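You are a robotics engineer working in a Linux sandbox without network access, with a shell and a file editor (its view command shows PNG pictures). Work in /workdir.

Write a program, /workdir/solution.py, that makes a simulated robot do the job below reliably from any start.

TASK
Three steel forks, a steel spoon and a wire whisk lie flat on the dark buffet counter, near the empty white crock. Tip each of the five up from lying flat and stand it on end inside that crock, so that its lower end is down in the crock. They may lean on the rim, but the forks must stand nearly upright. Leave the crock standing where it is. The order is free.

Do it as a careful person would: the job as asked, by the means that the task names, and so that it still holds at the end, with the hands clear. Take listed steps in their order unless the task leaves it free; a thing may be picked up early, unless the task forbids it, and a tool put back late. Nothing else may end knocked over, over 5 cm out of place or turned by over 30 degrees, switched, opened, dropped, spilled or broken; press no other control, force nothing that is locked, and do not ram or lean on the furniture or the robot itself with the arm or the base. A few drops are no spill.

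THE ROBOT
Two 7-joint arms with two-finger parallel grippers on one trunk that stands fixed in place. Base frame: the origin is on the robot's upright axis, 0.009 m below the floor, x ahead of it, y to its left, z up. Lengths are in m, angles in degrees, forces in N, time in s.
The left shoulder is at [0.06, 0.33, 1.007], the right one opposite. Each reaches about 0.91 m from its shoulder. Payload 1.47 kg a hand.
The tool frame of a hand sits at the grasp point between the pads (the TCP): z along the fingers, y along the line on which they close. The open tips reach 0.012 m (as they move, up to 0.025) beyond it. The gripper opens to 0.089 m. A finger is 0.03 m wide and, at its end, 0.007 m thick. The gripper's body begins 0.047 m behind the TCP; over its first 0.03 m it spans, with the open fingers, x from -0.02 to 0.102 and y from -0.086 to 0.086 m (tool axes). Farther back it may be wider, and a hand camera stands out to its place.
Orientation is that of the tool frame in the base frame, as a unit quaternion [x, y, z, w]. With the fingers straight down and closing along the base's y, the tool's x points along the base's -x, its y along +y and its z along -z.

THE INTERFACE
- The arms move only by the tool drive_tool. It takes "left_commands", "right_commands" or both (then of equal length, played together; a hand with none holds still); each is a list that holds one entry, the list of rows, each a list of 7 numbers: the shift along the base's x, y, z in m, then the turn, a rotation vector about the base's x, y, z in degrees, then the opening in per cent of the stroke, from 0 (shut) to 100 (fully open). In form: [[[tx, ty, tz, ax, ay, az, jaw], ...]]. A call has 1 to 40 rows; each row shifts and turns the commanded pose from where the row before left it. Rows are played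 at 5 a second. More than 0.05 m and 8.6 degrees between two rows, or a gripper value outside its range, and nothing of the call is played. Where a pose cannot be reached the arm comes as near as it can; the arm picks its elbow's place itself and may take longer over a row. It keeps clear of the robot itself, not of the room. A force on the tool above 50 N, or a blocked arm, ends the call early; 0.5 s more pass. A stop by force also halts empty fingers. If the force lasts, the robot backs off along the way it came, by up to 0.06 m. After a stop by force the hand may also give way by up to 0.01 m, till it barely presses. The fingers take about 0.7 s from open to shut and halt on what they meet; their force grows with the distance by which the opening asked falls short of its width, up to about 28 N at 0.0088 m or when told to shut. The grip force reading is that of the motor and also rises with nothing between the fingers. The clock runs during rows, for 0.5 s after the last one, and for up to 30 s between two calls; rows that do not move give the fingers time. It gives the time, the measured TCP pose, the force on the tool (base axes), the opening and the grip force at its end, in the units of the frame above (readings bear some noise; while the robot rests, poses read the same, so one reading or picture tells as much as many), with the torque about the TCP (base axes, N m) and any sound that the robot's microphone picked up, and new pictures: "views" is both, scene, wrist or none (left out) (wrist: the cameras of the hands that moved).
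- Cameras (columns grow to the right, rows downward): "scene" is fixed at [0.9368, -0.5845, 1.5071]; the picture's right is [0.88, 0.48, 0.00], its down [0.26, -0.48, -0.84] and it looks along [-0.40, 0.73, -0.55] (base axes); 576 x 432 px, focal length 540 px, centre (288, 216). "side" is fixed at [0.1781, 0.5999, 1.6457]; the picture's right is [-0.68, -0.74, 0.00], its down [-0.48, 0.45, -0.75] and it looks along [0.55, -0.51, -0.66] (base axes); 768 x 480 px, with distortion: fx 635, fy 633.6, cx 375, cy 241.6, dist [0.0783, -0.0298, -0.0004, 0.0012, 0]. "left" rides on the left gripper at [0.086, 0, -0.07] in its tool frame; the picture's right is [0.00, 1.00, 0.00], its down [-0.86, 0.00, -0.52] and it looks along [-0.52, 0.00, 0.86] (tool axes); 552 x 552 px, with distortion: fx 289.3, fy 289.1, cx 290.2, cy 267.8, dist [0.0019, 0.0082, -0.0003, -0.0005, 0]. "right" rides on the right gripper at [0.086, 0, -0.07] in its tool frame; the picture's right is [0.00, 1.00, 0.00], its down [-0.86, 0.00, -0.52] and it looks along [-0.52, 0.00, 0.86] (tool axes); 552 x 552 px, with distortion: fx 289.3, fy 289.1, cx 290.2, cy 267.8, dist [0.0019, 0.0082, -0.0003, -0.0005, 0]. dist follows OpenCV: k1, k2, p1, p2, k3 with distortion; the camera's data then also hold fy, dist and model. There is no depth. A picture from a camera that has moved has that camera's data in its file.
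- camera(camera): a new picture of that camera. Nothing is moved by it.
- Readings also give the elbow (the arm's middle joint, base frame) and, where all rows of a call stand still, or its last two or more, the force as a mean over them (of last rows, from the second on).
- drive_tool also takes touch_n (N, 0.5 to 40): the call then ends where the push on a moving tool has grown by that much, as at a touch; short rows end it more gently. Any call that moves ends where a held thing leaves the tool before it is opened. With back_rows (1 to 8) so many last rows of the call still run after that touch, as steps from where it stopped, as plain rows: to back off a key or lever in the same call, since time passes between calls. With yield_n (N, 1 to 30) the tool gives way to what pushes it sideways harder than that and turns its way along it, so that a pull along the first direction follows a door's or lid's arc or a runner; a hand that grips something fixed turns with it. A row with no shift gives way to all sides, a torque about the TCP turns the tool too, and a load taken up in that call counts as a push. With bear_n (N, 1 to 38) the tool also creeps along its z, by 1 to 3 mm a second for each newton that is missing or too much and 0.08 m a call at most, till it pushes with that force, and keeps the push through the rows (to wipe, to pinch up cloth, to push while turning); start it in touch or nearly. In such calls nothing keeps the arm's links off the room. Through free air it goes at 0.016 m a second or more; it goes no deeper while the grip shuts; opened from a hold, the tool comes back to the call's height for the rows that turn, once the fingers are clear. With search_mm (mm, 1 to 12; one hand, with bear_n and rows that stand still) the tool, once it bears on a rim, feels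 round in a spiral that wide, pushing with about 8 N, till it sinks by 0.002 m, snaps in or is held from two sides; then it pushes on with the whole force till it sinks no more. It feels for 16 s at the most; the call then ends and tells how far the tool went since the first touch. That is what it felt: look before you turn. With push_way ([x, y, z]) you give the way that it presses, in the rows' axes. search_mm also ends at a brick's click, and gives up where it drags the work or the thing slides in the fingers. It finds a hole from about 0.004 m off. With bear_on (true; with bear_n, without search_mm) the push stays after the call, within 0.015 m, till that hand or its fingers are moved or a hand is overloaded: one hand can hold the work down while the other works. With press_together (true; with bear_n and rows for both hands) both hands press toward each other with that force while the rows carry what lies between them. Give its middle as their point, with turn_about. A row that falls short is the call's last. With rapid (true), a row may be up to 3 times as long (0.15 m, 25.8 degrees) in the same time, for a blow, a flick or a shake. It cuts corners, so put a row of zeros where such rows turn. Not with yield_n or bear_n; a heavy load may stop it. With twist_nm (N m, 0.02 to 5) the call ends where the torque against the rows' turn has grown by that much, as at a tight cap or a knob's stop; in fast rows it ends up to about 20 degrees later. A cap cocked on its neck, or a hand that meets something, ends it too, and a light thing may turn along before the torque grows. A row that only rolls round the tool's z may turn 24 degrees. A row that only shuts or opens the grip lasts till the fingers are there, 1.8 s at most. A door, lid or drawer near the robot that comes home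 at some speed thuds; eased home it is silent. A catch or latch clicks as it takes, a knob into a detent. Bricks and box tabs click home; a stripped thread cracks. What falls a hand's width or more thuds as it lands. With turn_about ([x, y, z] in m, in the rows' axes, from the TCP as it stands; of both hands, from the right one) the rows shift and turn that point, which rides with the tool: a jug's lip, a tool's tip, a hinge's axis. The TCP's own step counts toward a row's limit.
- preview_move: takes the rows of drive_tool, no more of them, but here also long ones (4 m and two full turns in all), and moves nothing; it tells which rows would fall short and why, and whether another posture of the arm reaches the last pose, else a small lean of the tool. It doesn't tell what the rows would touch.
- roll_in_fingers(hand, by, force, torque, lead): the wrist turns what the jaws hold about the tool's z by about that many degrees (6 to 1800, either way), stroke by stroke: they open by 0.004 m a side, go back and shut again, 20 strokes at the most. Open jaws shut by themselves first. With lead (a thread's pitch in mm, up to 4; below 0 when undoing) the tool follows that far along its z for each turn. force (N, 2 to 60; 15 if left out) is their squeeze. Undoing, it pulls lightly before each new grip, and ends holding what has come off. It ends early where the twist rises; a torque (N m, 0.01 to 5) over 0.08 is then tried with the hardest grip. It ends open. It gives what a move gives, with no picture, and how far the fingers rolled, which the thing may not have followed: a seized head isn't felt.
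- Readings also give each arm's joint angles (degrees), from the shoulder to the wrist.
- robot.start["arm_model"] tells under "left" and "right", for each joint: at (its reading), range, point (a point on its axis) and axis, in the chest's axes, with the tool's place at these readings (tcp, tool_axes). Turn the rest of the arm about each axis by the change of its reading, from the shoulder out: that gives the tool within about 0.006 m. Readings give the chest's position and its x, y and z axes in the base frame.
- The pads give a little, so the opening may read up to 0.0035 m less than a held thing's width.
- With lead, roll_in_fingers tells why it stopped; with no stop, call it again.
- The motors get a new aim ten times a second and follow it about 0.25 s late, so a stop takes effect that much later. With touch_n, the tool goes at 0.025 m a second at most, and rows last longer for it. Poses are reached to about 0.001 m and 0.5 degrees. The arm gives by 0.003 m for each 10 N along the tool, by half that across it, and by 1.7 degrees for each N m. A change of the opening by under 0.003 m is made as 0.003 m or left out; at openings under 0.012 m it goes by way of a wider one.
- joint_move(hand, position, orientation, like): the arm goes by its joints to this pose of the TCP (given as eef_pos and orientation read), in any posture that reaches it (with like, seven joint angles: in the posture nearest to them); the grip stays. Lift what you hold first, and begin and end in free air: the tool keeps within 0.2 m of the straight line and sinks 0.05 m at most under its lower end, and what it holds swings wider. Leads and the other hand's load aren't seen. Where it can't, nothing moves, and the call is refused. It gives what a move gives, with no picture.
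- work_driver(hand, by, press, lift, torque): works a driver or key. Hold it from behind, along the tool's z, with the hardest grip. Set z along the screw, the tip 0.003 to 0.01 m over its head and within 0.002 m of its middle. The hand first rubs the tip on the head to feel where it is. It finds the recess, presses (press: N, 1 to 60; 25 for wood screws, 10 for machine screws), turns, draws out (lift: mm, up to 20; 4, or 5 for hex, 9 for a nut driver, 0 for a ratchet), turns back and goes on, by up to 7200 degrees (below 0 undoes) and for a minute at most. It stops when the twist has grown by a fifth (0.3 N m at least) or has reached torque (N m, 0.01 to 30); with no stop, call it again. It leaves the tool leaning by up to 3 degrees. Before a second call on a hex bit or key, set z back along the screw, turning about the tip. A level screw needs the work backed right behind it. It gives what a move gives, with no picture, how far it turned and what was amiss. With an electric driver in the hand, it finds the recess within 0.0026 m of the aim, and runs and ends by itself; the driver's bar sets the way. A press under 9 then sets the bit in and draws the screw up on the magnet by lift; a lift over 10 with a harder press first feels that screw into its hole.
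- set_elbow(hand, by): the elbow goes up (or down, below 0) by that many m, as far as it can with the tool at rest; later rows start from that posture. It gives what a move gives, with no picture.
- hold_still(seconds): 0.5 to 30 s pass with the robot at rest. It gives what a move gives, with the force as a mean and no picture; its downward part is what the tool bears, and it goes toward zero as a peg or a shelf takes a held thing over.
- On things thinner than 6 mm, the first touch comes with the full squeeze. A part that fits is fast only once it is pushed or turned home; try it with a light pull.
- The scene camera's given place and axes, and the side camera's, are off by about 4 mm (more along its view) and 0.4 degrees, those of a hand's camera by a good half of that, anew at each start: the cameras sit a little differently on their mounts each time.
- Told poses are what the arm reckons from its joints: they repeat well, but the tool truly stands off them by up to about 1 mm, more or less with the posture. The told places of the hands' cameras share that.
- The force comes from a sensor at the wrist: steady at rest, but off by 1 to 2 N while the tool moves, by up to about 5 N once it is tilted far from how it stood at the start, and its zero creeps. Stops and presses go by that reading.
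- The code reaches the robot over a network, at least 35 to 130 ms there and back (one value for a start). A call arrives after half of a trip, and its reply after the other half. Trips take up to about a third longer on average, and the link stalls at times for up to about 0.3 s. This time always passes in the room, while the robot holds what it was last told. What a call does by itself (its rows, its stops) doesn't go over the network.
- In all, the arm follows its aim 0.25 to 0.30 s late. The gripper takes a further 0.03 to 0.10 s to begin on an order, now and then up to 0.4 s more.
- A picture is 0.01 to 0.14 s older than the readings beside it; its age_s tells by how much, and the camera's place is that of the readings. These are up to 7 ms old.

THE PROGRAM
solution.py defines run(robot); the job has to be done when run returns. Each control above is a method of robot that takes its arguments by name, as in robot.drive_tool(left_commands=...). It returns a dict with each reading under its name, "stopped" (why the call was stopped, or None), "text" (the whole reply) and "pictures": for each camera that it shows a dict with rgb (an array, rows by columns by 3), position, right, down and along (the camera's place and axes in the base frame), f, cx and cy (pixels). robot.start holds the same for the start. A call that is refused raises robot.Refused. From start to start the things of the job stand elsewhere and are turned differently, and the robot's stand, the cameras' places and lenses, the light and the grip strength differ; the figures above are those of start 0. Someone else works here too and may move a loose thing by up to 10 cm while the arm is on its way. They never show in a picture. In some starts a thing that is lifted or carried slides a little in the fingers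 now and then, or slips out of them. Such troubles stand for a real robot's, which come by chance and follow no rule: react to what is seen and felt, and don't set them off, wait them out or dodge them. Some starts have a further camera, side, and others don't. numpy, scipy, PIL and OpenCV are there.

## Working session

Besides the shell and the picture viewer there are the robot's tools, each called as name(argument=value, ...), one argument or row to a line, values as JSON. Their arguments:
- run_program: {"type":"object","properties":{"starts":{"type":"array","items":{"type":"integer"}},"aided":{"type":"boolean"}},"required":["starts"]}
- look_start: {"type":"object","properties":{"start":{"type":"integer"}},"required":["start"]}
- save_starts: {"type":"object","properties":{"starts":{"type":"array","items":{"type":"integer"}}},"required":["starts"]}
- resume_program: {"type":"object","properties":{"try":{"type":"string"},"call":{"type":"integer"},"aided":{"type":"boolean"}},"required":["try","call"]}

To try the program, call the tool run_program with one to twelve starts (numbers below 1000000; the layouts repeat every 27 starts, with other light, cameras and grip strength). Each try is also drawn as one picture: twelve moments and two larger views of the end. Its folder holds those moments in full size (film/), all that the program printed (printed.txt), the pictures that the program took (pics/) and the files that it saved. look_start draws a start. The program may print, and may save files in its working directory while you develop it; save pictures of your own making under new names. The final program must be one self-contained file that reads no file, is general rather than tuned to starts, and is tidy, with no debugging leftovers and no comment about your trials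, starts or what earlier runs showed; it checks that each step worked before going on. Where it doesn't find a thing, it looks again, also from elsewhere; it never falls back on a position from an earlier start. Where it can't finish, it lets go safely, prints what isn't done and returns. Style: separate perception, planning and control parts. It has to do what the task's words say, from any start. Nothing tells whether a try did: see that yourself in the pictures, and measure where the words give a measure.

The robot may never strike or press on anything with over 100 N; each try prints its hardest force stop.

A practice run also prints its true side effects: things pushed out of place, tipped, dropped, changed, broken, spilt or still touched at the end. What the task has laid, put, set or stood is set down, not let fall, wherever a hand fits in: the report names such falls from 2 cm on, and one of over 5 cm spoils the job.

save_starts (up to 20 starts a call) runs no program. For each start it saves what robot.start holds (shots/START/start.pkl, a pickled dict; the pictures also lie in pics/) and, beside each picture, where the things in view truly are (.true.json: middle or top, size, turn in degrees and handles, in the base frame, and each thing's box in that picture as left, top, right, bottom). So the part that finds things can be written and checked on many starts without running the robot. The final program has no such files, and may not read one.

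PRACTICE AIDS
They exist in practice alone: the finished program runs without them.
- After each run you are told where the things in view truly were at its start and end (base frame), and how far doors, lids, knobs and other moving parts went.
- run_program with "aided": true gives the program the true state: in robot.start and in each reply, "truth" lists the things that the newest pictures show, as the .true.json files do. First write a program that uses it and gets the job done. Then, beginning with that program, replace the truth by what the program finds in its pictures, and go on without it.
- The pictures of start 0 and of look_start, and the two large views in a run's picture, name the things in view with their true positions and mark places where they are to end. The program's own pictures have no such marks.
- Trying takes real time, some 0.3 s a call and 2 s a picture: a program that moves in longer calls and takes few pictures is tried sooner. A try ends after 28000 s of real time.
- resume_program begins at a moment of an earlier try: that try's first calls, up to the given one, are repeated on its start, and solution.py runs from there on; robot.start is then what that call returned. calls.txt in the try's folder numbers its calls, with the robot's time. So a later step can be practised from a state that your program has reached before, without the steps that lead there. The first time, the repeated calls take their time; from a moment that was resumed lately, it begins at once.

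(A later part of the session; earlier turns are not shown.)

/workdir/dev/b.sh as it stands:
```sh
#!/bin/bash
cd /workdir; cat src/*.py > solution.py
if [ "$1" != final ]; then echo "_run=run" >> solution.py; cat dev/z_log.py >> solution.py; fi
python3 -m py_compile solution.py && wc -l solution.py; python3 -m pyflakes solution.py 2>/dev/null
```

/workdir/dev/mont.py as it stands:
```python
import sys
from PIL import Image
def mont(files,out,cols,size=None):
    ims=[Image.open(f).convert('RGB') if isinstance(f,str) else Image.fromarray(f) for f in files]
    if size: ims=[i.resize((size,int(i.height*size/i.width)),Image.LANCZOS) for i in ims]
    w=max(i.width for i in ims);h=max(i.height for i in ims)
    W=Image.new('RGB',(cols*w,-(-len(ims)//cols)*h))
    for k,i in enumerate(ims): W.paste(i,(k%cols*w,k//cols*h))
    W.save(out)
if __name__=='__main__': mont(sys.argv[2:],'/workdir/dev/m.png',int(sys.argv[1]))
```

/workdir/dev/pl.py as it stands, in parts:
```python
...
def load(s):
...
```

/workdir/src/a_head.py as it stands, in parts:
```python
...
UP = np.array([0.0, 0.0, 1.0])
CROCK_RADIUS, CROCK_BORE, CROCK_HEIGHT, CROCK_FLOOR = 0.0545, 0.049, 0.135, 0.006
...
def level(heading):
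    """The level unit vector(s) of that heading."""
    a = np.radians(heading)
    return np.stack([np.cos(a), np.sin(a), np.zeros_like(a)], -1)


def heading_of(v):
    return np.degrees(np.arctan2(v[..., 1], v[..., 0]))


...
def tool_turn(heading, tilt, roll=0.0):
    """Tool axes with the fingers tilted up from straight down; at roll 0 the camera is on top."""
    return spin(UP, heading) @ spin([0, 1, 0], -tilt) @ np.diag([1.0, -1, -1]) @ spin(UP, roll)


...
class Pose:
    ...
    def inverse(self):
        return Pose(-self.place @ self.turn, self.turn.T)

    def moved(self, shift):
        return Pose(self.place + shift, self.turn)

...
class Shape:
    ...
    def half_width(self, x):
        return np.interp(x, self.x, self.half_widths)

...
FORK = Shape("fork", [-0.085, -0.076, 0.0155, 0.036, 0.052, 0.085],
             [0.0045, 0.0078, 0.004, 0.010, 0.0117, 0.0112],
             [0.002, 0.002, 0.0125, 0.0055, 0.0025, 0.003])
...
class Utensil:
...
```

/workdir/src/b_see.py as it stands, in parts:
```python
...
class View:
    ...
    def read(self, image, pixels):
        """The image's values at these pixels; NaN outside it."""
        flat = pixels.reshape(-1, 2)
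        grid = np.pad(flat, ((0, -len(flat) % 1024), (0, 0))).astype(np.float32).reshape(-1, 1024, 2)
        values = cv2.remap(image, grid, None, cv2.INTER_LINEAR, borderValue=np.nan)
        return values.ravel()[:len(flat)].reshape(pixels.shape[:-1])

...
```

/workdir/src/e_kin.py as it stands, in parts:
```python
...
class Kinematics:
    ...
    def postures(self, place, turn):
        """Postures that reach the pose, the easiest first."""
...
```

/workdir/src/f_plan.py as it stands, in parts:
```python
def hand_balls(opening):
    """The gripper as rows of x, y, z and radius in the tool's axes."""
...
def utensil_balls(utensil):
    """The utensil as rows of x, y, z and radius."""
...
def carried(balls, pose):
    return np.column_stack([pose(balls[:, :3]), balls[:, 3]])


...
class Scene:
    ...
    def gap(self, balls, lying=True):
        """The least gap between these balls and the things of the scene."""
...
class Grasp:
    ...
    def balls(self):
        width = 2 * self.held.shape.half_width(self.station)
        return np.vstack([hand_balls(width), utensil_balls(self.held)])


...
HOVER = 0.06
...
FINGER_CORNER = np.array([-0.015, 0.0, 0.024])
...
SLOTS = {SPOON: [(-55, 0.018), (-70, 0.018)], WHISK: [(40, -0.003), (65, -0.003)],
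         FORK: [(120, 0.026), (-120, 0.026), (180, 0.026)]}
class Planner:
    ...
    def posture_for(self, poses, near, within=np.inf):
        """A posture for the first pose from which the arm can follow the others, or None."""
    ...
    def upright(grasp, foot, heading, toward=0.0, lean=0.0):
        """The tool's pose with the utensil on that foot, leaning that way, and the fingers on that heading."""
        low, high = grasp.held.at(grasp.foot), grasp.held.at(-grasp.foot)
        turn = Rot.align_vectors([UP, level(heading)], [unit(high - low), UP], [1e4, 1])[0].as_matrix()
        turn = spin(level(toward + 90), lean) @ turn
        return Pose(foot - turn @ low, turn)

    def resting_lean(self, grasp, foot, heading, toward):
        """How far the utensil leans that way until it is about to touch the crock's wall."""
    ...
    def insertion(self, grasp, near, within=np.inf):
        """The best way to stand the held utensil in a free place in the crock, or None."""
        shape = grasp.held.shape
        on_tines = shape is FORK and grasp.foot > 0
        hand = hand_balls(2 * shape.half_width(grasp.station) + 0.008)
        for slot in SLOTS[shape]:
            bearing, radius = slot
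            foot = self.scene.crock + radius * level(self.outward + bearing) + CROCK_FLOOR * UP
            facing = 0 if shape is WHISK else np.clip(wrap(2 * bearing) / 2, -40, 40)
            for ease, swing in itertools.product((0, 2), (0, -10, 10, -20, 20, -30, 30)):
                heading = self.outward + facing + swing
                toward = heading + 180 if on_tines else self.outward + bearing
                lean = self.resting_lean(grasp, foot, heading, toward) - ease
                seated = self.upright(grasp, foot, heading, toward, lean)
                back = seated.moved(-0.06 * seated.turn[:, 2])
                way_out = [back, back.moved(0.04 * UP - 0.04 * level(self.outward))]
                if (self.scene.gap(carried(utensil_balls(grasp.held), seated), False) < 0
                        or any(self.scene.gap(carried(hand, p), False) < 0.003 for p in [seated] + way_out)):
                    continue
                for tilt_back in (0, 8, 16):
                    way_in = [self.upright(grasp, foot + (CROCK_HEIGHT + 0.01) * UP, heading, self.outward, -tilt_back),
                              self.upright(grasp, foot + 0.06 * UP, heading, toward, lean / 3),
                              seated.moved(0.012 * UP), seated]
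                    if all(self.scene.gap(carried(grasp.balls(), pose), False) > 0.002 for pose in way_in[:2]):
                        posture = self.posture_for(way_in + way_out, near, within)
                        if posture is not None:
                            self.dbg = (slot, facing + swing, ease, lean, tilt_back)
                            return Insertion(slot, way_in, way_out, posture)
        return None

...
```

```bash
cd /workdir && cat src/g_act.py dev/z_log.py dev/g.sh dev/pl.py
```

```text
# ======================================================================================
# Control
# ======================================================================================

class Trouble(Exception):
    """A step did not work."""


class Arm:
    STROKE = 0.0887

    def __init__(self, robot, side):
        self.robot, self.side, self.reply, self.jaw = robot, side, robot.start, 100.0
        self.kinematics = Kinematics(robot.start, side)

    @property
    def tool(self):
        return Pose(np.array(self.reply[f"{self.side}_eef_pos"]),
                    Rot.from_quat(self.reply[f"{self.side}_orientation"]).as_matrix())

    @property
    def posture(self):
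        return np.radians(self.reply[f"{self.side}_joint angles"])

    @property
    def width(self):
        return self.reply[f"{self.side}_grip_width"]

    def play(self, rows, **options):
        """Plays the rows; gives the reason if they were stopped."""
        for first in range(0, len(rows), 40):
            chunk = np.array(rows[first:first + 40], float).tolist()
            self.reply = self.robot.drive_tool(**{f"{self.side}_commands": [chunk]}, **options)
            if self.reply["stopped"]:
                break
        return self.reply["stopped"]

    def drive(self, poses, step=0.015, **options):
        """Goes straight from pose to pose; gives the reason if it was stopped."""
        rows = []
        for start, end in zip([self.tool] + poses, poses):
            shift, twist = end.place - start.place, start.twist_to(end)
            count = int(max(np.linalg.norm(shift) / step, np.linalg.norm(twist) / 5)) + 1
            rows += [[*shift / count, *twist / count, self.jaw]] * count
        return self.play(rows, **options)

    def set_opening(self, opening, settle=0, **options):
        before, self.jaw = self.jaw, min(100.0, 100 * opening / self.STROKE)
        self.play([[0] * 6 + [jaw] for jaw in [before] * settle + [self.jaw] * 3], **options)

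    def glide(self, poses):
        """Follows a route, easing in and out; gives False, unmoved, if the arm would fall short."""
        poses = [self.tool] + poses
        lengths = np.cumsum([0] + [np.linalg.norm([*(b.place - a.place) / 0.035, *a.twist_to(b) / 8]) + 1e-6
                                   for a, b in zip(poses, poses[1:])])
        speeds = np.convolve(np.ones(int(lengths[-1]) + 1), np.ones(4))
        marks = np.append(0, np.cumsum(speeds)) / speeds.sum() * lengths[-1] * (1 - 1e-9)
        places = interp1d(lengths, [pose.place for pose in poses], axis=0)(marks)
        turns = Slerp(lengths, Rot.from_matrix([pose.turn for pose in poses]))(marks)

        def rows(kept):
            twists = (turns[kept[1:]] * turns[kept[:-1]].inv()).as_rotvec(degrees=True)
            return np.column_stack([np.diff(places[kept], axis=0), twists, np.full(len(twists), self.jaw)]).tolist()

        sketch = rows(np.linspace(0, len(marks) - 1, min(len(marks), 41)).round().astype(int))
        if f"{self.side} hand would fall short" in self.robot.preview_move(**{f"{self.side}_commands": [sketch]}):
            return False
        stopped = self.play(rows(np.arange(len(marks))))
        if stopped or np.linalg.norm(self.tool.place - places[-1]) > 0.01:
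            raise Trouble(stopped or "the arm fell short")
        return True

    def swing_to(self, pose):
        """Goes by the joints to a pose well clear of everything, and to an easy posture."""
        postures = self.kinematics.postures(pose.place, pose.turn)
        if not len(postures):
            raise Trouble(f"the {self.side} arm does not reach its lookout")
        self.reply = self.robot.joint_move(hand=self.side, position=pose.place.tolist(),
                                           orientation=Rot.from_matrix(pose.turn).as_quat().tolist(),
                                           like=np.degrees(postures[0]).tolist())

    def view(self):
        self.play([[0] * 6 + [self.jaw]], views="wrist")
        return View(self.reply["pictures"][self.side], self.tool, self.width)


class Job:
    """Stands the utensils in the crock with one arm, while the other one watches from the side."""

    WANTED = [SPOON, WHISK, FORK, FORK, FORK]

    def __init__(self, robot):
        self.robot = robot
        self.arms = [Arm(robot, "left"), Arm(robot, "right")]
        self.arm = self.watcher = self.scene = self.planner = None
        self.touched = False

    def locate_crock(self):
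        views = [View(self.robot.start["pictures"]["scene"])]
        for inward in (20, -15, 50):
            for arm in self.arms:
                side = np.sign(arm.kinematics.shoulder[1])
                arm.swing_to(Pose(arm.kinematics.shoulder + [0.39, 0, 0.27], tool_turn(-side * inward, 45)))
                views.append(arm.view())
            crock = find_crock(views)
            if crock is not None:
                return crock
        raise Trouble("the crock was not found")

    def take_up_stations(self):
        crock = self.locate_crock()
        self.arm, self.watcher = sorted(self.arms, key=lambda arm: np.linalg.norm(arm.kinematics.shoulder - crock))
        ahead = heading_of(crock)
        side = np.sign(self.watcher.kinematics.shoulder[1])
        self.watcher.swing_to(Pose(crock + spin(UP, ahead) @ [-0.33, side * 0.4, 0.42], tool_turn(ahead - side * 55, 65)))
        self.scene = Scene(Pose(crock - 0.25 * level(ahead), spin(UP, ahead)), crock, [], [],
                           carried(hand_balls(Arm.STROKE) + [0, 0, 0, 0.04], self.watcher.tool))
        self.planner = Planner(self.arm.kinematics, self.scene)

    def travel(self, poses, grasp=None, like=None):
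        """Goes through free air to the first of these poses that it finds a way to."""
        balls = hand_balls(self.arm.width) if grasp is None else grasp.balls()
        for pose in poses:
            if len(poses) > 1 and self.scene.gap(carried(balls, pose)) < 0.01:
                continue
            goal = self.planner.posture_for([pose], *((self.arm.posture,) if like is None else (like, SAME_POSTURE)))
            if goal is not None and any(map(self.arm.glide, self.planner.routes(self.arm.posture, goal, balls))):
                return
        raise Trouble("no free way was found for the arm")

    def survey(self, shift=0.0):
        """Looks over the counter from three places, and finds the crock and what lies round it."""
        scene, views = self.scene, []
        self.arm.set_opening(Arm.STROKE)
        for left, tilt in ((0.2, 38), (0.0, 48), (-0.16, 38)):
            turn = tool_turn(self.planner.outward, tilt)
            self.travel([Pose(scene.counter([-0.02 - back, left + shift, 0.22]), turn) for back in (0, 0.05, 0.1)])
            views.append(self.arm.view())
        scene.crock, _ = fit_crock(views, scene.crock, 0.01, 1e-6 if self.touched else 0.01)
        scene.counter = find_counter(views, scene.crock)
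        whisks = [u for u in find_whisk(views, scene.counter)[:1] if u.score > 0.58]
        flatware = [u for u in find_flatware(views, scene.counter) if u.score > 0.6]
        scene.lying = whisks + [u for u in flatware if all(u.overlap(whisk) < 0.35 for whisk in whisks)]
        for utensil in scene.lying:
            utensil.pose.place[2] = scene.crock[2]

    def set_counter_height(self, height):
        self.touched = True
        for place in [self.scene.crock, self.scene.counter.place] + [u.pose.place for u in self.scene.lying]:
            place[2] = height

    def aim(self, utensil, grasp):
        """Brings the open fingers close over the utensil and corrects the grasp by a last look."""
        self.travel([grasp.tool.moved(HOVER * UP)], like=grasp.posture)
        self.arm.set_opening(grasp.opening)
        if utensil.shape is not WHISK and self.arm.drive([grasp.tool.moved(0.022 * UP)], touch_n=5):
            raise Trouble("something is in the way of the fingers")
        seen = fit_utensil(utensil, [self.arm.view()], LYING)
        if seen.score < 0.45 or np.linalg.norm(seen.pose.place - utensil.pose.place) > 0.02:
            raise Trouble(f"the {utensil.shape.name} is no longer where it was")
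        seen.pose.place[2] = utensil.pose.place[2]
        grasp.tool = seen.pose @ utensil.pose.inverse() @ grasp.tool
        utensil.pose = seen.pose

    def pinch(self, utensil, grasp):
        """Feels for the counter on both sides of a fork or spoon and shuts the fingers along it."""
        inland = self.scene.counter.inverse()(grasp.tool(FINGER_CORNER))[0] > 0.02
        touch = (self.arm.drive([grasp.tool.moved(0.018 * UP), grasp.tool.moved(0.009 * UP)], 0.003, touch_n=3)
                 or self.arm.drive([grasp.tool.moved(-(0.02 if inland else 0.008) * UP)], 0.001, touch_n=1.5))
        above = self.arm.tool.place[2] - grasp.tool.place[2]
        if above > 0.009:
            raise Trouble("the fingers came down on something")
        if touch and inland and not self.touched:
            self.set_counter_height(self.scene.crock[2] + above)
        self.arm.set_opening(0, **({"settle": 3, "bear_n": 2} if touch else {}))
        sunk = grasp.tool(FINGER_CORNER)[2] - grasp.tool.place[2] + self.arm.tool.place[2] - self.scene.crock[2]
        grasp.held.pose = grasp.held.pose.moved(-min(sunk, 0) * UP @ grasp.tool.turn)

    def pick(self, utensil):
        grasp = self.planner.grasp(utensil, self.arm.posture)
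        if grasp is None:
            raise Trouble(f"no grasp was found for the {utensil.shape.name}")
        try:
            self.aim(utensil, grasp)
            if utensil.shape is not WHISK:
                self.pinch(utensil, grasp)
            elif self.arm.drive([grasp.tool.moved(0.05 * UP), grasp.tool], touch_n=3):
                raise Trouble("the fingers came down on something")
            else:
                self.arm.set_opening(0)
            self.arm.drive([self.arm.tool.moved(0.004 * UP)], 0.002)
            if abs(self.arm.width / (2 * utensil.shape.half_width(grasp.station)) - 1.05) > 0.35:
                self.arm.set_opening(grasp.opening)
                raise Trouble(f"the fingers missed the {utensil.shape.name}")
        except Trouble:
            self.arm.drive([grasp.tool.moved(HOVER * UP)])
            raise
        self.scene.lying.remove(utensil)
        stopped = self.arm.drive([grasp.tool.moved(0.035 * UP)], 0.008)
        if stopped:
            raise Trouble(stopped)
        return grasp

    def inspect(self, grasp):
        """Sees how the utensil sits in the fingers now, and where the crock is."""
        views = [self.arm.view(), self.watcher.view()]
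        shape, tool = grasp.held.shape, self.arm.tool
        seen = fit_utensil(Utensil(shape, tool @ grasp.held.pose), views if shape is WHISK else views[:1],
                           np.array([0.005, 0.002, 0.002, 3, 5, 2]), grasp.station, either_way=True)
        grasp.held = Utensil(shape, tool.inverse() @ seen.pose, seen.score)
        crock, score = fit_crock(views, self.scene.crock)
        print('# crock seen', np.round(crock, 4), score, fit_crock(views[:1], self.scene.crock))

    def stand(self, utensil):
        grasp = self.pick(utensil)
        plan = self.planner.insertion(grasp, self.arm.posture)
        if plan is None:
            raise Trouble("no free place was found in the crock")
        heading = heading_of(plan.way_in[0].turn[:, 2])
        self.travel(self.planner.tipping_poses(grasp, heading), grasp, plan.posture)
        self.travel(self.planner.showing_poses(grasp, heading), grasp, plan.posture)
        self.inspect(grasp)
        plan = self.planner.insertion(grasp, self.arm.posture, SAME_POSTURE)
        if plan is None:
            raise Trouble("no free place was found in the crock")
        self.travel(plan.way_in[:1], grasp, plan.posture)
        stopped = self.arm.drive(plan.way_in[1:-1], 0.005, touch_n=2.5)
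        if stopped:
            raise Trouble(stopped)
        self.arm.drive([plan.way_in[-1].moved(-0.012 * UP)], 0.001, touch_n=1.0)
        standing = Utensil(utensil.shape, self.arm.tool @ grasp.held.pose)
        self.arm.set_opening(self.arm.width + (0.025 if utensil.shape is WHISK else 0.009))
        self.arm.drive(plan.way_out, 0.01)
        self.scene.standing.append(standing)
        self.confirm(standing)

    def confirm(self, standing):
        self.arm.view(), self.watcher.view()

    def work(self):
        self.take_up_stations()
        self.survey()
        for attempt in range(8):
            if not self.scene.lying:
                break
            try:
                self.stand(min(self.scene.lying, key=lambda u: self.WANTED.index(u.shape)))
            except Trouble as trouble:
                print(f"Trying again: {trouble}")
                if self.arm.jaw == 0 and self.arm.width > 0.004:
                    return
                self.survey()
        self.survey()


def run(robot):
    Job(robot).work()

# ---- dev logging ----
import pickle, traceback, time
_REC=[]; _T={}
def _truth():
    T=_T.get('t',[]); return '; '.join(f"{t['name'][:2]} {t['centre']} y{t['yaw']:.0f} t{t['tilt']} {t['foot_top_z']}" for t in T if t['name'] in('fork','spoon','whisk') and (t['tilt']>2 or t['foot_top_z'][1]>0.93))
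class _Spy:
    def __init__(s,r): s.r=r; s.start=r.start; s.Refused=r.Refused
    def __getattr__(s,n):
        def f(**k):
            r=getattr(s.r,n)(**k); _T['n']=_T.get('n',0)+1
            if 'truth' in r: _T['t']=r['truth']
            side=k.get('hand') or k.get('camera') or ('left' if 'left_commands' in k else 'right')
            if r.get('pictures'): r['side']=side; _REC.append(('pic',_T['n'],r))
            if side+'_eef_pos' in r: print('     ',_T['n'],n[:5],side[0],{a:b for a,b in k.items() if a in('touch_n','bear_n','views')},'t',r['time'],r[side+'_eef_pos'],'F',r[side+'_force'],'w',r[side+'_grip_width'],'q',np.round(r[side+'_joint angles']).astype(int).tolist(),np.round(np.array(k['like'])-r[side+'_joint angles']).astype(int).tolist() if 'like' in k and np.abs(np.array(k['like'])-r[side+'_joint angles']).max()>3 else '',(r['stopped'] or '')[:90])
            if n=='preview_move' and 'every row' not in r['text']: print('# PREVIEW',r['text'][:300].replace('\n',' '))
            now={f"{t['name'][:2]} {t['centre']} y{t['yaw']:.0f} t{t['tilt']}" for t in _T.get('t',[]) if t['name'] in('fork','spoon','whisk','cutlery crock')}
            if now-_T.get('old',set()): print('      0      >','; '.join(now-_T.get('old',set())))
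            _T['old']=now|{o for o in _T.get('old',set()) if o.endswith('t0')}
            return r
        return f
def _wrap(cls,name,after=None):
    old=getattr(cls,name)
    def new(self,*a,**k):
        try:
            r=old(self,*a,**k)
        finally:
            if cls is Job: _REC.append((name,_T.get('n'),_state(self,a)))
        if after: print('#',name,after(self,r,*a))
        return r
    setattr(cls,name,new)
def _u(u): return (u.shape.name,u.pose.place.copy(),u.pose.turn.copy(),u.score)
def _state(j,a):
    s=j.scene; g=[x for x in a if isinstance(x,Grasp)]
    return dict(crock=s.crock.copy(),counter=(s.counter.place.copy(),s.counter.turn),lying=[_u(u) for u in s.lying],standing=[_u(u) for u in s.standing],held=[(_u(Utensil(x.held.shape,j.arm.tool@x.held.pose,x.held.score)),x.station) for x in g],truth=_T.get('t'),outward=j.planner.outward)
def _d(u): return f"{u.shape.name[0]} {np.round(u.pose.place,3).tolist()} {heading_of(u.pose.turn[:,0]):.0f} s{u.score:.2f}"
_wrap(Job,'survey',lambda j,r,*a:f"crock {np.round(j.scene.crock,4)} edge {np.round(j.scene.counter.inverse()(j.scene.crock)[0],3)} {heading_of(j.scene.counter.turn[:,0]):.0f} "+' | '.join(map(_d,j.scene.lying)))
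_wrap(Job,'aim',lambda j,r,u,g:_d(u))
def _pk(j,g,u): _T['held']=g.held.pose; return f"{u.shape.name} st {g.station:.3f} w {j.arm.width} z0 {j.scene.crock[2]:.4f}"
_wrap(Job,'pick',_pk)
def _in(j,r,g):
    d=_T['held'].inverse()@g.held.pose; c=g.held.shape.spine(g.station)
    return f"score {g.held.score:.2f} shift {np.round((d(c)-c)*1000)} turn {np.round(Rot.from_matrix(d.turn).as_rotvec(degrees=True))} centre {np.round(j.arm.tool(g.held.pose([0,0,0.027 if g.held.shape is WHISK else 0.007])),3)} crock {np.round(j.scene.crock,4)}"
_wrap(Job,'inspect',_in)
_wrap(Job,'confirm',lambda j,r,*a:f"{r} T {_truth()}")
_wrap(Planner,'insertion',lambda p,r,g,*a:f"{g.held.shape.name} {p.dbg} {np.degrees(r.posture).round().astype(int).tolist()}" if r else 'none')
def run(robot):
    spy=_Spy(robot); _REC.append(('start',0,robot.start))
    try: _run(spy)
    except Exception: print('# CRASH',traceback.format_exc())
    pickle.dump(_REC,open('log.pkl','wb'))
    print('\n'*3000)
#!/bin/bash
# g.sh RUN  -> summary lines
for d in /workdir/runs/$1*; do echo "== $(basename $d)"; grep -v '^      [0-9]' $d/printed.txt | grep -v '^$' | cut -c1-${2:-260}; done
exec(open('dev/base.py').read())
def load(s):
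    d=pickle.load(open(f'shots/{s}/start.pkl','rb')); T={}
    for f in glob.glob(f'shots/{s}/pics/*.true.json'):
        for t in json.load(open(f))['things']: T[(t['name'],tuple(t.get('centre',())))]=t
    T=list(T.values()); C,U=truths(T)
    h=[-3,-3,-3,-2,-39,-5,-4,7,-47,6,-4,5,-3,-3,-51,6,6,6,4,6,6,-4,-5,-1,-4,6,0][s%27]
    k=min((Kinematics(d,n) for n in('left','right')),key=lambda k:np.linalg.norm(k.shoulder-C))
    U.sort(key=lambda u:[SPOON,WHISK,FORK].index(u.shape))
    return Planner(k,Scene(Pose(C-0.25*level(h),spin(UP,h)),C,U,[],np.array([[9,9,9,0.1]])))
if __name__=='__main__':
  for s in (map(int,sys.argv[1:]) if sys.argv[1:] else range(27)):
    P=load(s); sc=P.scene; print('layout',s,round(np.linalg.norm((sc.crock-P.arm.shoulder)[:2]),3))
    near=P.arm.postures(sc.counter.place+0.22*UP,tool_turn(P.outward,45))[0]
    for u in list(sc.lying):
        t=time.time(); g=P.grasp(u,near)
        if g is None: print('   ',u.shape.name,'NONE',round(time.time()-t,1)); sc.lying.remove(u); continue
        sc.lying.remove(u)
        I=P.insertion(g,g.posture); dbg=P.dbg
        z=g.tool.turn[:,2]; x=g.tool.turn[:,0]
        print('   ',u.shape.name[0],f'st {g.station:.3f} hd {wrap(heading_of(x)-P.outward):.0f} tilt {np.degrees(np.arcsin(x[2])):.0f} skew {wrap(2*(heading_of(x)-heading_of(u.pose.turn[:,0])))/2:.0f} cant {np.degrees(np.arcsin(g.tool.turn[2,1])):.0f}',dbg[0][0],*dbg[1:],np.degrees(I.posture).round().astype(int),round(time.time()-t,1))
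        sc.standing.append(Utensil(u.shape,I.way_in[-1]@g.held.pose))
```

```bash
cd /workdir && cat dev/base.py dev/vl.py && python3 - <<'E'
import pickle
d=pickle.load(open('shots/0/start.pkl','rb'))
print(d['arm_model']['left']['range'], d['arm_model']['right']['range'])
E
time python3 dev/pl.py 0 27
```

```text
import pickle,json,glob,time,sys,os
sys.path.insert(0,'/workdir/dev')
from mont import mont
exec(''.join(open(f).read() for f in sorted(glob.glob('/workdir/src/*.py'))))
SH={'fork':FORK,'spoon':SPOON,'whisk':WHISK}
def toolpose(d,n): return Pose(np.array(d[n+'_eef_pos']),Rot.from_quat(d[n+'_orientation']).as_matrix())
def vw(d,n=None):
    n=n or d['side']
    v=View(d['pictures'][n],toolpose(d,n),d[n+'_grip_width']) if n in('left','right') else View(d['pictures'][n])
    v.rgb=d['pictures'][n]['rgb']; return v
def truths(T):
    c=[t for t in T if t['name']=='cutlery crock']; C=np.array([*c[0]['centre'][:2],c[0]['foot_top_z'][0]]) if c else None
    U=[]
    for t in T:
        if t['name'] in SH:
            p=np.array([*t['centre'][:2],t['foot_top_z'][0] if C is None else C[2]])
            if t['name']=='whisk': p[:2]=(np.array(t['handles'][0])+0.079*level(t['yaw']))[:2]
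            U.append(Utensil(SH[t['name']],Pose(p,spin(UP,t['yaw']))))
    return C,U
def err(u,U):
    c=[t for t in U if t.shape is u.shape]
    if not c: return 'none'
    t=min(c,key=lambda t:np.linalg.norm(t.pose.place-u.pose.place)); d=t.pose.inverse()@u.pose
    return f"{u.shape.name[0]} {u.score:.2f} {np.round(d.place*1000).astype(int)} {heading_of(d.turn[:,0]):.0f}"
def draw(v,us=(),crock=None,scale=1):
    im=v.rgb.copy(); im[v.clear==0]=im[v.clear==0]//2+np.array([0,0,70],np.uint8); im=cv2.resize(im,None,fx=scale,fy=scale,interpolation=cv2.INTER_CUBIC)
    def dots(P,col):
        for p in (v.project(P)+0.5)*scale-0.5: cv2.circle(im,tuple(np.round(p*4).astype(int).tolist()),5,col,-1,shift=2)
    for u in us:
        if u.shape is WHISK:
            x=WHISK.stations(50); s=unit(np.cross(u.pose.turn[:,0],u.pose.place-v.origin))
            for k in(-1,1): dots(u.at(x)+k*np.outer(WHISK.half_width(x),s),(0,255,0))
        else: dots(u.pose(outline(u.shape,40)[0]),(255,0,0) if u.shape is FORK else (255,0,255))
    if crock is not None:
        for z in(0,CROCK_HEIGHT): dots(crock+z*UP+CROCK_RADIUS*level(np.arange(0,360,10.)),(0,200,255))
    return im
# vl.py RUN step[,step] [max] : overlay pictures taken in these steps
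exec(open('dev/base.py').read())
def U_(t): return Utensil(SH[t[0]],Pose(t[1],t[2]),t[3])
def steps(run):
    R=pickle.load(open(glob.glob(f'runs/{run}/log.pkl')[0],'rb')); pics=[]
    for name,n,d in R:
        if name=='pic': pics.append(d)
        elif name!='start': yield name,n,d,pics; pics=[]
if __name__=='__main__':
    ims=[]
    for run in sys.argv[1].split(','):
      for name,n,d,pics in steps(run):
        if name in sys.argv[2].split(',') or str(n) in sys.argv[2].split(','):
            us=[U_(t) for t in d['lying']+d['standing']]+[U_(t[0]) for t in d['held'] if name!='aim']
            for p in pics:
                im=draw(vw(p),us if not os.environ.get('RAW') else [],d['crock'] if not os.environ.get('RAW') else None); cv2.putText(im,f'{run} {name} {n}',(5,545),0,0.6,(255,255,0),2); ims.append(im)
    sl=eval('slice(%s)'%(sys.argv[3] if len(sys.argv)>3 else 12))
    ims=ims[sl]; mont(ims,'dev/m.png',4 if len(ims)>6 else 3 if len(ims)>4 else 2,460 if len(ims)>6 else None)
[[-175.0, 175.0], [-116.0, 118.0], [-175.0, 175.0], [-3.0, 181.0], [-175.0, 175.0], [-95.0, 178.0], [-175.0, 175.0]] [[-175.0, 175.0], [-116.0, 118.0], [-175.0, 175.0], [-3.0, 181.0], [-175.0, 175.0], [-95.0, 178.0], [-175.0, 175.0]]
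layout 0 0.863
    spoon NONE 11.5
    w st 0.040 hd 49 tilt 0 skew 0 cant 0 65 0 0 18.5 0 [ 18  49   8  57  27 -13 148] 0.7
    f st -0.068 hd 16 tilt 45 skew 0 cant 0 180 0.0 0 7.0 8 [ 40  35 -33  67  32  31 163] 1.1
    fork NONE 10.0
    fork NONE 10.1
layout 27 0.863
    spoon NONE 11.8
    w st 0.040 hd 49 tilt 0 skew 0 cant 0 65 0 0 18.5 0 [ 18  49   8  57  27 -13 148] 0.7
    f st -0.068 hd 16 tilt 45 skew 0 cant 0 180 0.0 0 7.0 8 [ 40  35 -33  67  32  31 163] 1.1
    fork NONE 10.2
    fork NONE 10.3
real	1m8.188s
user	1m7.425s
sys	0m0.130s
```

```bash
cd /workdir && cat > dev/p0.py <<'E'
exec(open('dev/pl.py').read().split("if __name__")[0])
P=load(0); sc=P.scene
near=P.arm.postures(sc.counter.place+0.22*UP,tool_turn(P.outward,45))[0]
print(P.arm.shoulder, sc.crock)
for u in [sc.lying[0],sc.lying[2]]:
  for tl in (45,38,30):
    station=-(u.shape.x[-1]-0.017); heading=heading_of(u.pose.turn[:,0]); turn=tool_turn(heading,tl)
    tool=Pose(u.pose([station,0,0])-turn@FINGER_CORNER,turn)
    g=Grasp(tool,Utensil(u.shape,tool.inverse()@u.pose),station,0.03)
    print(u.shape.name,tl,'pick',P.posture_for([tool.moved(HOVER*UP),tool],near) is not None)
    for slot in SLOTS[u.shape]:
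        bearing,radius=slot
        foot=sc.crock+radius*level(P.outward+bearing)+CROCK_FLOOR*UP
        out=[]
        for h in (-40,-30,-20,-10,0,10,20,30,40):
            heading=P.outward+h
            toward=heading+180 if u.shape is FORK else P.outward+bearing
            lean=P.resting_lean(g,foot,heading,toward)
            seated=P.upright(g,foot,heading,toward,lean)
            ps=[P.upright(g,foot+(CROCK_HEIGHT+0.01)*UP,heading,P.outward,-tb) for tb in(0,8,16)]+[P.upright(g,foot+0.06*UP,heading,toward,lean/3),seated]
            back=seated.moved(-0.06*seated.turn[:,2]); ps+=[back]
            out.append(f"{h}:{lean:.0f}:"+''.join('y' if len(P.arm.postures(p.place,p.turn)) else '-' for p in ps))
        print('   ',slot,' '.join(out))
E
python3 dev/p0.py
```

```text
[0.060067 0.330106 1.0071  ] [0.882 0.067 0.859]
spoon 45 pick True
    (-55, 0.018) -40:12:--y--- -30:12:--y--- -20:12:-yy--- -10:11:-yy--y 0:10:-yy--- 10:10:-yy--y 20:10:-yy--- 30:10:--y--- 40:10:--y---
    (-70, 0.018) -40:12:--y--- -30:11:-yy--- -20:10:-yy--y -10:10:-yyyyy 0:10:-yy--y 10:10:-yy-yy 20:10:-yy--y 30:10:--y--- 40:9:--y---
spoon 38 pick True
    (-55, 0.018) -40:12:--y--- -30:12:-yy--y -20:12:-yyy-y -10:11:-yyyyy 0:10:-yyyyy 10:10:-yyyyy 20:10:-yyy-y 30:10:-yy--- 40:10:--y---
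    (-70, 0.018) -40:12:--y--- -30:11:-yy--y -20:10:-yyyyy -10:10:yyyyyy 0:10:-yyyyy 10:10:yyyyyy 20:10:-yyyyy 30:10:-yy--y 40:9:--y---
spoon 30 pick True
    (-55, 0.018) -40:12:-yy--- -30:12:-yyy-y -20:12:yyyyyy -10:11:yyyyyy 0:10:yyyyyy 10:10:yyyyyy 20:10:yyyyyy 30:10:-yyy-y 40:10:-yy---
    (-70, 0.018) -40:12:-yy--y -30:11:-yyyyy -20:10:yyyyyy -10:10:yyyyyy 0:10:yyyyyy 10:10:yyyyyy 20:10:yyyyyy 30:10:-yyyyy 40:9:-yy--y
fork 45 pick True
    (120, 0.026) -40:7:--y-yy -30:7:-yyyyy -20:7:-yyyyy -10:8:-yyyyy 0:8:-yyyyy 10:10:-yyyyy 20:11:-yyyyy 30:12:-yyyyy 40:15:--y-yy
    (-120, 0.026) -40:15:--y-yy -30:12:-yyyyy -20:11:-yyyyy -10:10:-yyyyy 0:8:-yyyyy 10:8:-yyyyy 20:7:-yyyyy 30:7:-yyyyy 40:7:--y-yy
    (180, 0.026) -40:7:-yy-yy -30:7:-yyyyy -20:7:-yyyyy -10:7:-yyyyy 0:7:-yyyyy 10:7:-yyyyy 20:7:-yyyyy 30:7:-yyyyy 40:7:-yy-yy
fork 38 pick True
    (120, 0.026) -40:7:-yy-yy -30:7:-yyyyy -20:7:yyyyyy -10:8:yyyyyy 0:8:-yyyyy 10:10:yyyyyy 20:11:yyyyyy 30:12:-yyyyy 40:15:-yyyyy
    (-120, 0.026) -40:15:-yyyyy -30:12:-yyyyy -20:11:yyyyyy -10:10:yyyyyy 0:8:-yyyyy 10:8:yyyyyy 20:7:yyyyyy 30:7:-yyyyy 40:7:-yy-yy
    (180, 0.026) -40:7:-yyyyy -30:7:-yyyyy -20:7:yyyyyy -10:7:yyyyyy 0:7:-yyyyy 10:7:yyyyyy 20:7:yyyyyy 30:7:-yyyyy 40:7:-yyyyy
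fork 30 pick True
    (120, 0.026) -40:7:-yyyyy -30:7:yyyyyy -20:7:yyyyyy -10:8:yyyyyy 0:8:yyyyyy 10:10:yyyyyy 20:11:yyyyyy 30:12:yyyyyy 40:15:-yyyyy
    (-120, 0.026) -40:15:-yyyyy -30:12:yyyyyy -20:11:yyyyyy -10:10:yyyyyy 0:8:yyyyyy 10:8:yyyyyy 20:7:yyyyyy 30:7:yyyyyy 40:7:-yyyyy
    (180, 0.026) -40:7:-yyyyy -30:7:yyyyyy -20:7:yyyyyy -10:7:yyyyyy 0:7:yyyyyy 10:7:yyyyyy 20:7:yyyyyy 30:7:yyyyyy 40:7:-yyyyy
```

```bash
cd /workdir && cat > dev/p0.py <<'E'
exec(open('dev/pl.py').read().split("if __name__")[0])
P=load(0); sc=P.scene
near=P.arm.postures(sc.counter.place+0.22*UP,tool_turn(P.outward,45))[0]
for u in [sc.lying[0],sc.lying[2]]:
  for tl in (45,38,30):
    station=-(u.shape.x[-1]-0.017); heading=heading_of(u.pose.turn[:,0]); turn=tool_turn(heading,tl)
    tool=Pose(u.pose([station,0,0])-turn@FINGER_CORNER,turn)
    g=Grasp(tool,Utensil(u.shape,tool.inverse()@u.pose),station,0.03)
    print(u.shape.name,tl,'pick',P.posture_for([tool.moved(HOVER*UP),tool],near) is not None)
    hand=hand_balls(2*u.shape.half_width(station)+0.008)
    for slot in SLOTS[u.shape][:2]:
        bearing,radius=slot
        foot=sc.crock+radius*level(P.outward+bearing)+CROCK_FLOOR*UP
        for h in (-30,-20,-10,0,10,20):
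            heading=P.outward+h
            toward=heading+180 if u.shape is FORK else P.outward+bearing
            lean=P.resting_lean(g,foot,heading,toward)
            seated=P.upright(g,foot,heading,toward,lean)
            ps=[P.upright(g,foot+(CROCK_HEIGHT+0.01)*UP,heading,P.outward,-tb) for tb in(0,8,16)]+[P.upright(g,foot+0.06*UP,heading,toward,lean/3),seated]
            back=seated.moved(-0.06*seated.turn[:,2]); ps+=[back,back.moved(0.04 * UP - 0.04 * level(P.outward))]
            print('    ',slot,f"{h}:{lean:.0f}:"+''.join('y' if len(P.arm.postures(p.place,p.turn)) else '-' for p in ps),
              'ut %.1f'%(1e3*sc.gap(carried(utensil_balls(g.held),seated),False)),'hand',[round(1e3*sc.gap(carried(hand,p),False)) for p in ps[4:]],'in',[round(1e3*sc.gap(carried(g.balls(),p),False)) for p in ps[:4]])
E
python3 dev/p0.py
```

```text
spoon 45 pick True
     (-55, 0.018) -30:12:--y---- ut 1.4 hand [3, 48, 89] in [29, 29, 28, 16]
     (-55, 0.018) -20:12:-yy---y ut 1.3 hand [0, 45, 89] in [28, 28, 28, 15]
     (-55, 0.018) -10:11:-yy--yy ut 1.3 hand [-2, 44, 89] in [27, 27, 27, 14]
     (-55, 0.018) 0:10:-yy---y ut 1.4 hand [-3, 43, 89] in [27, 27, 27, 13]
     (-55, 0.018) 10:10:-yy--yy ut 1.6 hand [-3, 44, 90] in [26, 27, 27, 12]
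     (-55, 0.018) 20:10:-yy---y ut 2.0 hand [-4, 44, 90] in [26, 26, 27, 11]
     (-70, 0.018) -30:11:-yy---y ut 1.8 hand [-1, 45, 89] in [28, 27, 27, 14]
     (-70, 0.018) -20:10:-yy--yy ut 1.8 hand [-3, 43, 90] in [27, 27, 26, 13]
     (-70, 0.018) -10:10:-yyyyyy ut 0.9 hand [-3, 43, 90] in [26, 26, 26, 12]
     (-70, 0.018) 0:10:-yy--yy ut 1.2 hand [-4, 44, 91] in [26, 26, 26, 12]
     (-70, 0.018) 10:10:-yy-yyy ut 1.7 hand [-3, 43, 92] in [26, 26, 26, 11]
     (-70, 0.018) 20:10:-yy--yy ut 1.2 hand [0, 43, 93] in [26, 26, 27, 11]
spoon 38 pick True
     (-55, 0.018) -30:12:-yy--yy ut 1.4 hand [2, 40, 83] in [29, 29, 28, 16]
     (-55, 0.018) -20:12:-yyy-yy ut 1.3 hand [-1, 38, 82] in [28, 28, 28, 15]
     (-55, 0.018) -10:11:-yyyyyy ut 1.3 hand [-3, 36, 82] in [27, 27, 27, 14]
     (-55, 0.018) 0:10:-yyyyyy ut 1.4 hand [-4, 36, 83] in [27, 27, 27, 13]
     (-55, 0.018) 10:10:-yyyyyy ut 1.6 hand [-4, 37, 83] in [26, 27, 27, 12]
     (-55, 0.018) 20:10:-yyy-yy ut 2.0 hand [-4, 36, 84] in [26, 26, 27, 11]
     (-70, 0.018) -30:11:-yy--yy ut 1.8 hand [-2, 37, 82] in [28, 27, 27, 14]
     (-70, 0.018) -20:10:-yyyyyy ut 1.8 hand [-4, 36, 83] in [27, 27, 26, 13]
     (-70, 0.018) -10:10:yyyyyyy ut 0.9 hand [-4, 36, 84] in [26, 26, 26, 12]
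     (-70, 0.018) 0:10:-yyyyyy ut 1.2 hand [-4, 37, 85] in [26, 26, 26, 12]
     (-70, 0.018) 10:10:yyyyyyy ut 1.7 hand [-3, 36, 86] in [26, 26, 26, 11]
     (-70, 0.018) 20:10:-yyyyyy ut 1.2 hand [-1, 36, 87] in [26, 26, 27, 11]
spoon 30 pick True
     (-55, 0.018) -30:12:-yyy-yy ut 1.4 hand [1, 31, 74] in [29, 29, 28, 16]
     (-55, 0.018) -20:12:yyyyyyy ut 1.3 hand [-2, 29, 74] in [28, 28, 28, 15]
     (-55, 0.018) -10:11:yyyyyyy ut 1.3 hand [-4, 27, 74] in [27, 27, 27, 14]
     (-55, 0.018) 0:10:yyyyyyy ut 1.4 hand [-4, 28, 75] in [27, 27, 27, 13]
     (-55, 0.018) 10:10:yyyyyyy ut 1.6 hand [-4, 28, 76] in [26, 27, 27, 12]
     (-55, 0.018) 20:10:yyyyyyy ut 2.0 hand [-4, 27, 76] in [26, 26, 27, 11]
     (-70, 0.018) -30:11:-yyyyyy ut 1.8 hand [-2, 28, 74] in [28, 27, 27, 14]
     (-70, 0.018) -20:10:yyyyyyy ut 1.8 hand [-4, 27, 75] in [27, 27, 26, 13]
     (-70, 0.018) -10:10:yyyyyyy ut 0.9 hand [-4, 28, 76] in [26, 26, 26, 12]
     (-70, 0.018) 0:10:yyyyyyy ut 1.2 hand [-4, 27, 78] in [26, 26, 26, 12]
     (-70, 0.018) 10:10:yyyyyyy ut 1.7 hand [-4, 27, 79] in [26, 26, 26, 11]
     (-70, 0.018) 20:10:yyyyyyy ut 1.2 hand [-2, 29, 80] in [26, 26, 27, 11]
fork 45 pick True
     (120, 0.026) -30:7:-yyyyyy ut 1.7 hand [2, 62, 114] in [22, 22, 23, 9]
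     (120, 0.026) -20:7:-yyyyyy ut 2.2 hand [1, 60, 115] in [21, 21, 22, 9]
     (120, 0.026) -10:8:-yyyyyy ut 2.3 hand [1, 58, 114] in [21, 21, 21, 10]
     (120, 0.026) 0:8:-yyyyyy ut 2.0 hand [0, 57, 113] in [20, 20, 20, 10]
     (120, 0.026) 10:10:-yyyyyy ut 2.0 hand [-1, 55, 111] in [20, 20, 19, 10]
     (120, 0.026) 20:11:-yyyyyy ut 1.6 hand [-2, 53, 109] in [19, 19, 19, 10]
     (-120, 0.026) -30:12:-yyyyyy ut 2.0 hand [-3, 52, 106] in [19, 19, 18, 10]
     (-120, 0.026) -20:11:-yyyyyy ut 1.6 hand [-2, 53, 109] in [19, 19, 19, 10]
     (-120, 0.026) -10:10:-yyyyyy ut 2.0 hand [-1, 55, 111] in [20, 20, 19, 10]
     (-120, 0.026) 0:8:-yyyyyy ut 2.0 hand [0, 57, 113] in [20, 20, 20, 10]
     (-120, 0.026) 10:8:-yyyyyy ut 2.3 hand [1, 58, 114] in [21, 21, 21, 10]
     (-120, 0.026) 20:7:-yyyyyy ut 2.2 hand [1, 60, 115] in [21, 21, 22, 9]
fork 38 pick True
     (120, 0.026) -30:7:-yyyyyy ut 1.7 hand [-1, 58, 110] in [22, 22, 23, 9]
     (120, 0.026) -20:7:yyyyyyy ut 2.2 hand [-1, 56, 111] in [21, 21, 22, 9]
     (120, 0.026) -10:8:yyyyyyy ut 2.3 hand [-2, 54, 110] in [21, 21, 21, 10]
     (120, 0.026) 0:8:-yyyyyy ut 2.0 hand [-2, 53, 109] in [20, 20, 20, 10]
     (120, 0.026) 10:10:yyyyyyy ut 2.0 hand [-3, 51, 107] in [20, 20, 19, 10]
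     (120, 0.026) 20:11:yyyyyyy ut 1.6 hand [-3, 50, 105] in [19, 19, 19, 10]
     (-120, 0.026) -30:12:-yyyyyy ut 2.0 hand [-2, 48, 101] in [19, 19, 18, 10]
     (-120, 0.026) -20:11:yyyyyyy ut 1.6 hand [-3, 50, 105] in [19, 19, 19, 10]
     (-120, 0.026) -10:10:yyyyyyy ut 2.0 hand [-3, 51, 107] in [20, 20, 19, 10]
     (-120, 0.026) 0:8:-yyyyyy ut 2.0 hand [-2, 53, 109] in [20, 20, 20, 10]
     (-120, 0.026) 10:8:yyyyyyy ut 2.3 hand [-2, 54, 110] in [21, 21, 21, 10]
     (-120, 0.026) 20:7:yyyyyyy ut 2.2 hand [-1, 56, 111] in [21, 21, 22, 9]
fork 30 pick True
     (120, 0.026) -30:7:yyyyyyy ut 1.7 hand [-3, 55, 105] in [22, 22, 23, 9]
     (120, 0.026) -20:7:yyyyyyy ut 2.2 hand [-3, 52, 106] in [21, 21, 22, 9]
     (120, 0.026) -10:8:yyyyyyy ut 2.3 hand [-3, 50, 105] in [21, 21, 21, 10]
     (120, 0.026) 0:8:yyyyyyy ut 2.0 hand [-2, 49, 103] in [20, 20, 20, 10]
     (120, 0.026) 10:10:yyyyyyy ut 2.0 hand [-1, 47, 101] in [20, 20, 19, 10]
     (120, 0.026) 20:11:yyyyyyy ut 1.6 hand [-1, 46, 99] in [19, 19, 19, 10]
     (-120, 0.026) -30:12:yyyyyyy ut 2.0 hand [-2, 44, 96] in [19, 19, 18, 10]
     (-120, 0.026) -20:11:yyyyyyy ut 1.6 hand [-1, 46, 99] in [19, 19, 19, 10]
     (-120, 0.026) -10:10:yyyyyyy ut 2.0 hand [-1, 47, 101] in [20, 20, 19, 10]
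     (-120, 0.026) 0:8:yyyyyyy ut 2.0 hand [-2, 49, 103] in [20, 20, 20, 10]
     (-120, 0.026) 10:8:yyyyyyy ut 2.3 hand [-3, 50, 105] in [21, 21, 21, 10]
     (-120, 0.026) 20:7:yyyyyyy ut 2.2 hand [-3, 52, 106] in [21, 21, 22, 9]
```

```bash
cd /workdir && sed -i 's/itertools.product((0, 2), (0, -10/itertools.product((0, 2, 4), (0, -10/' src/f_plan.py && dev/b.sh && time python3 dev/pl.py 0
```

```text
1020 solution.py
```

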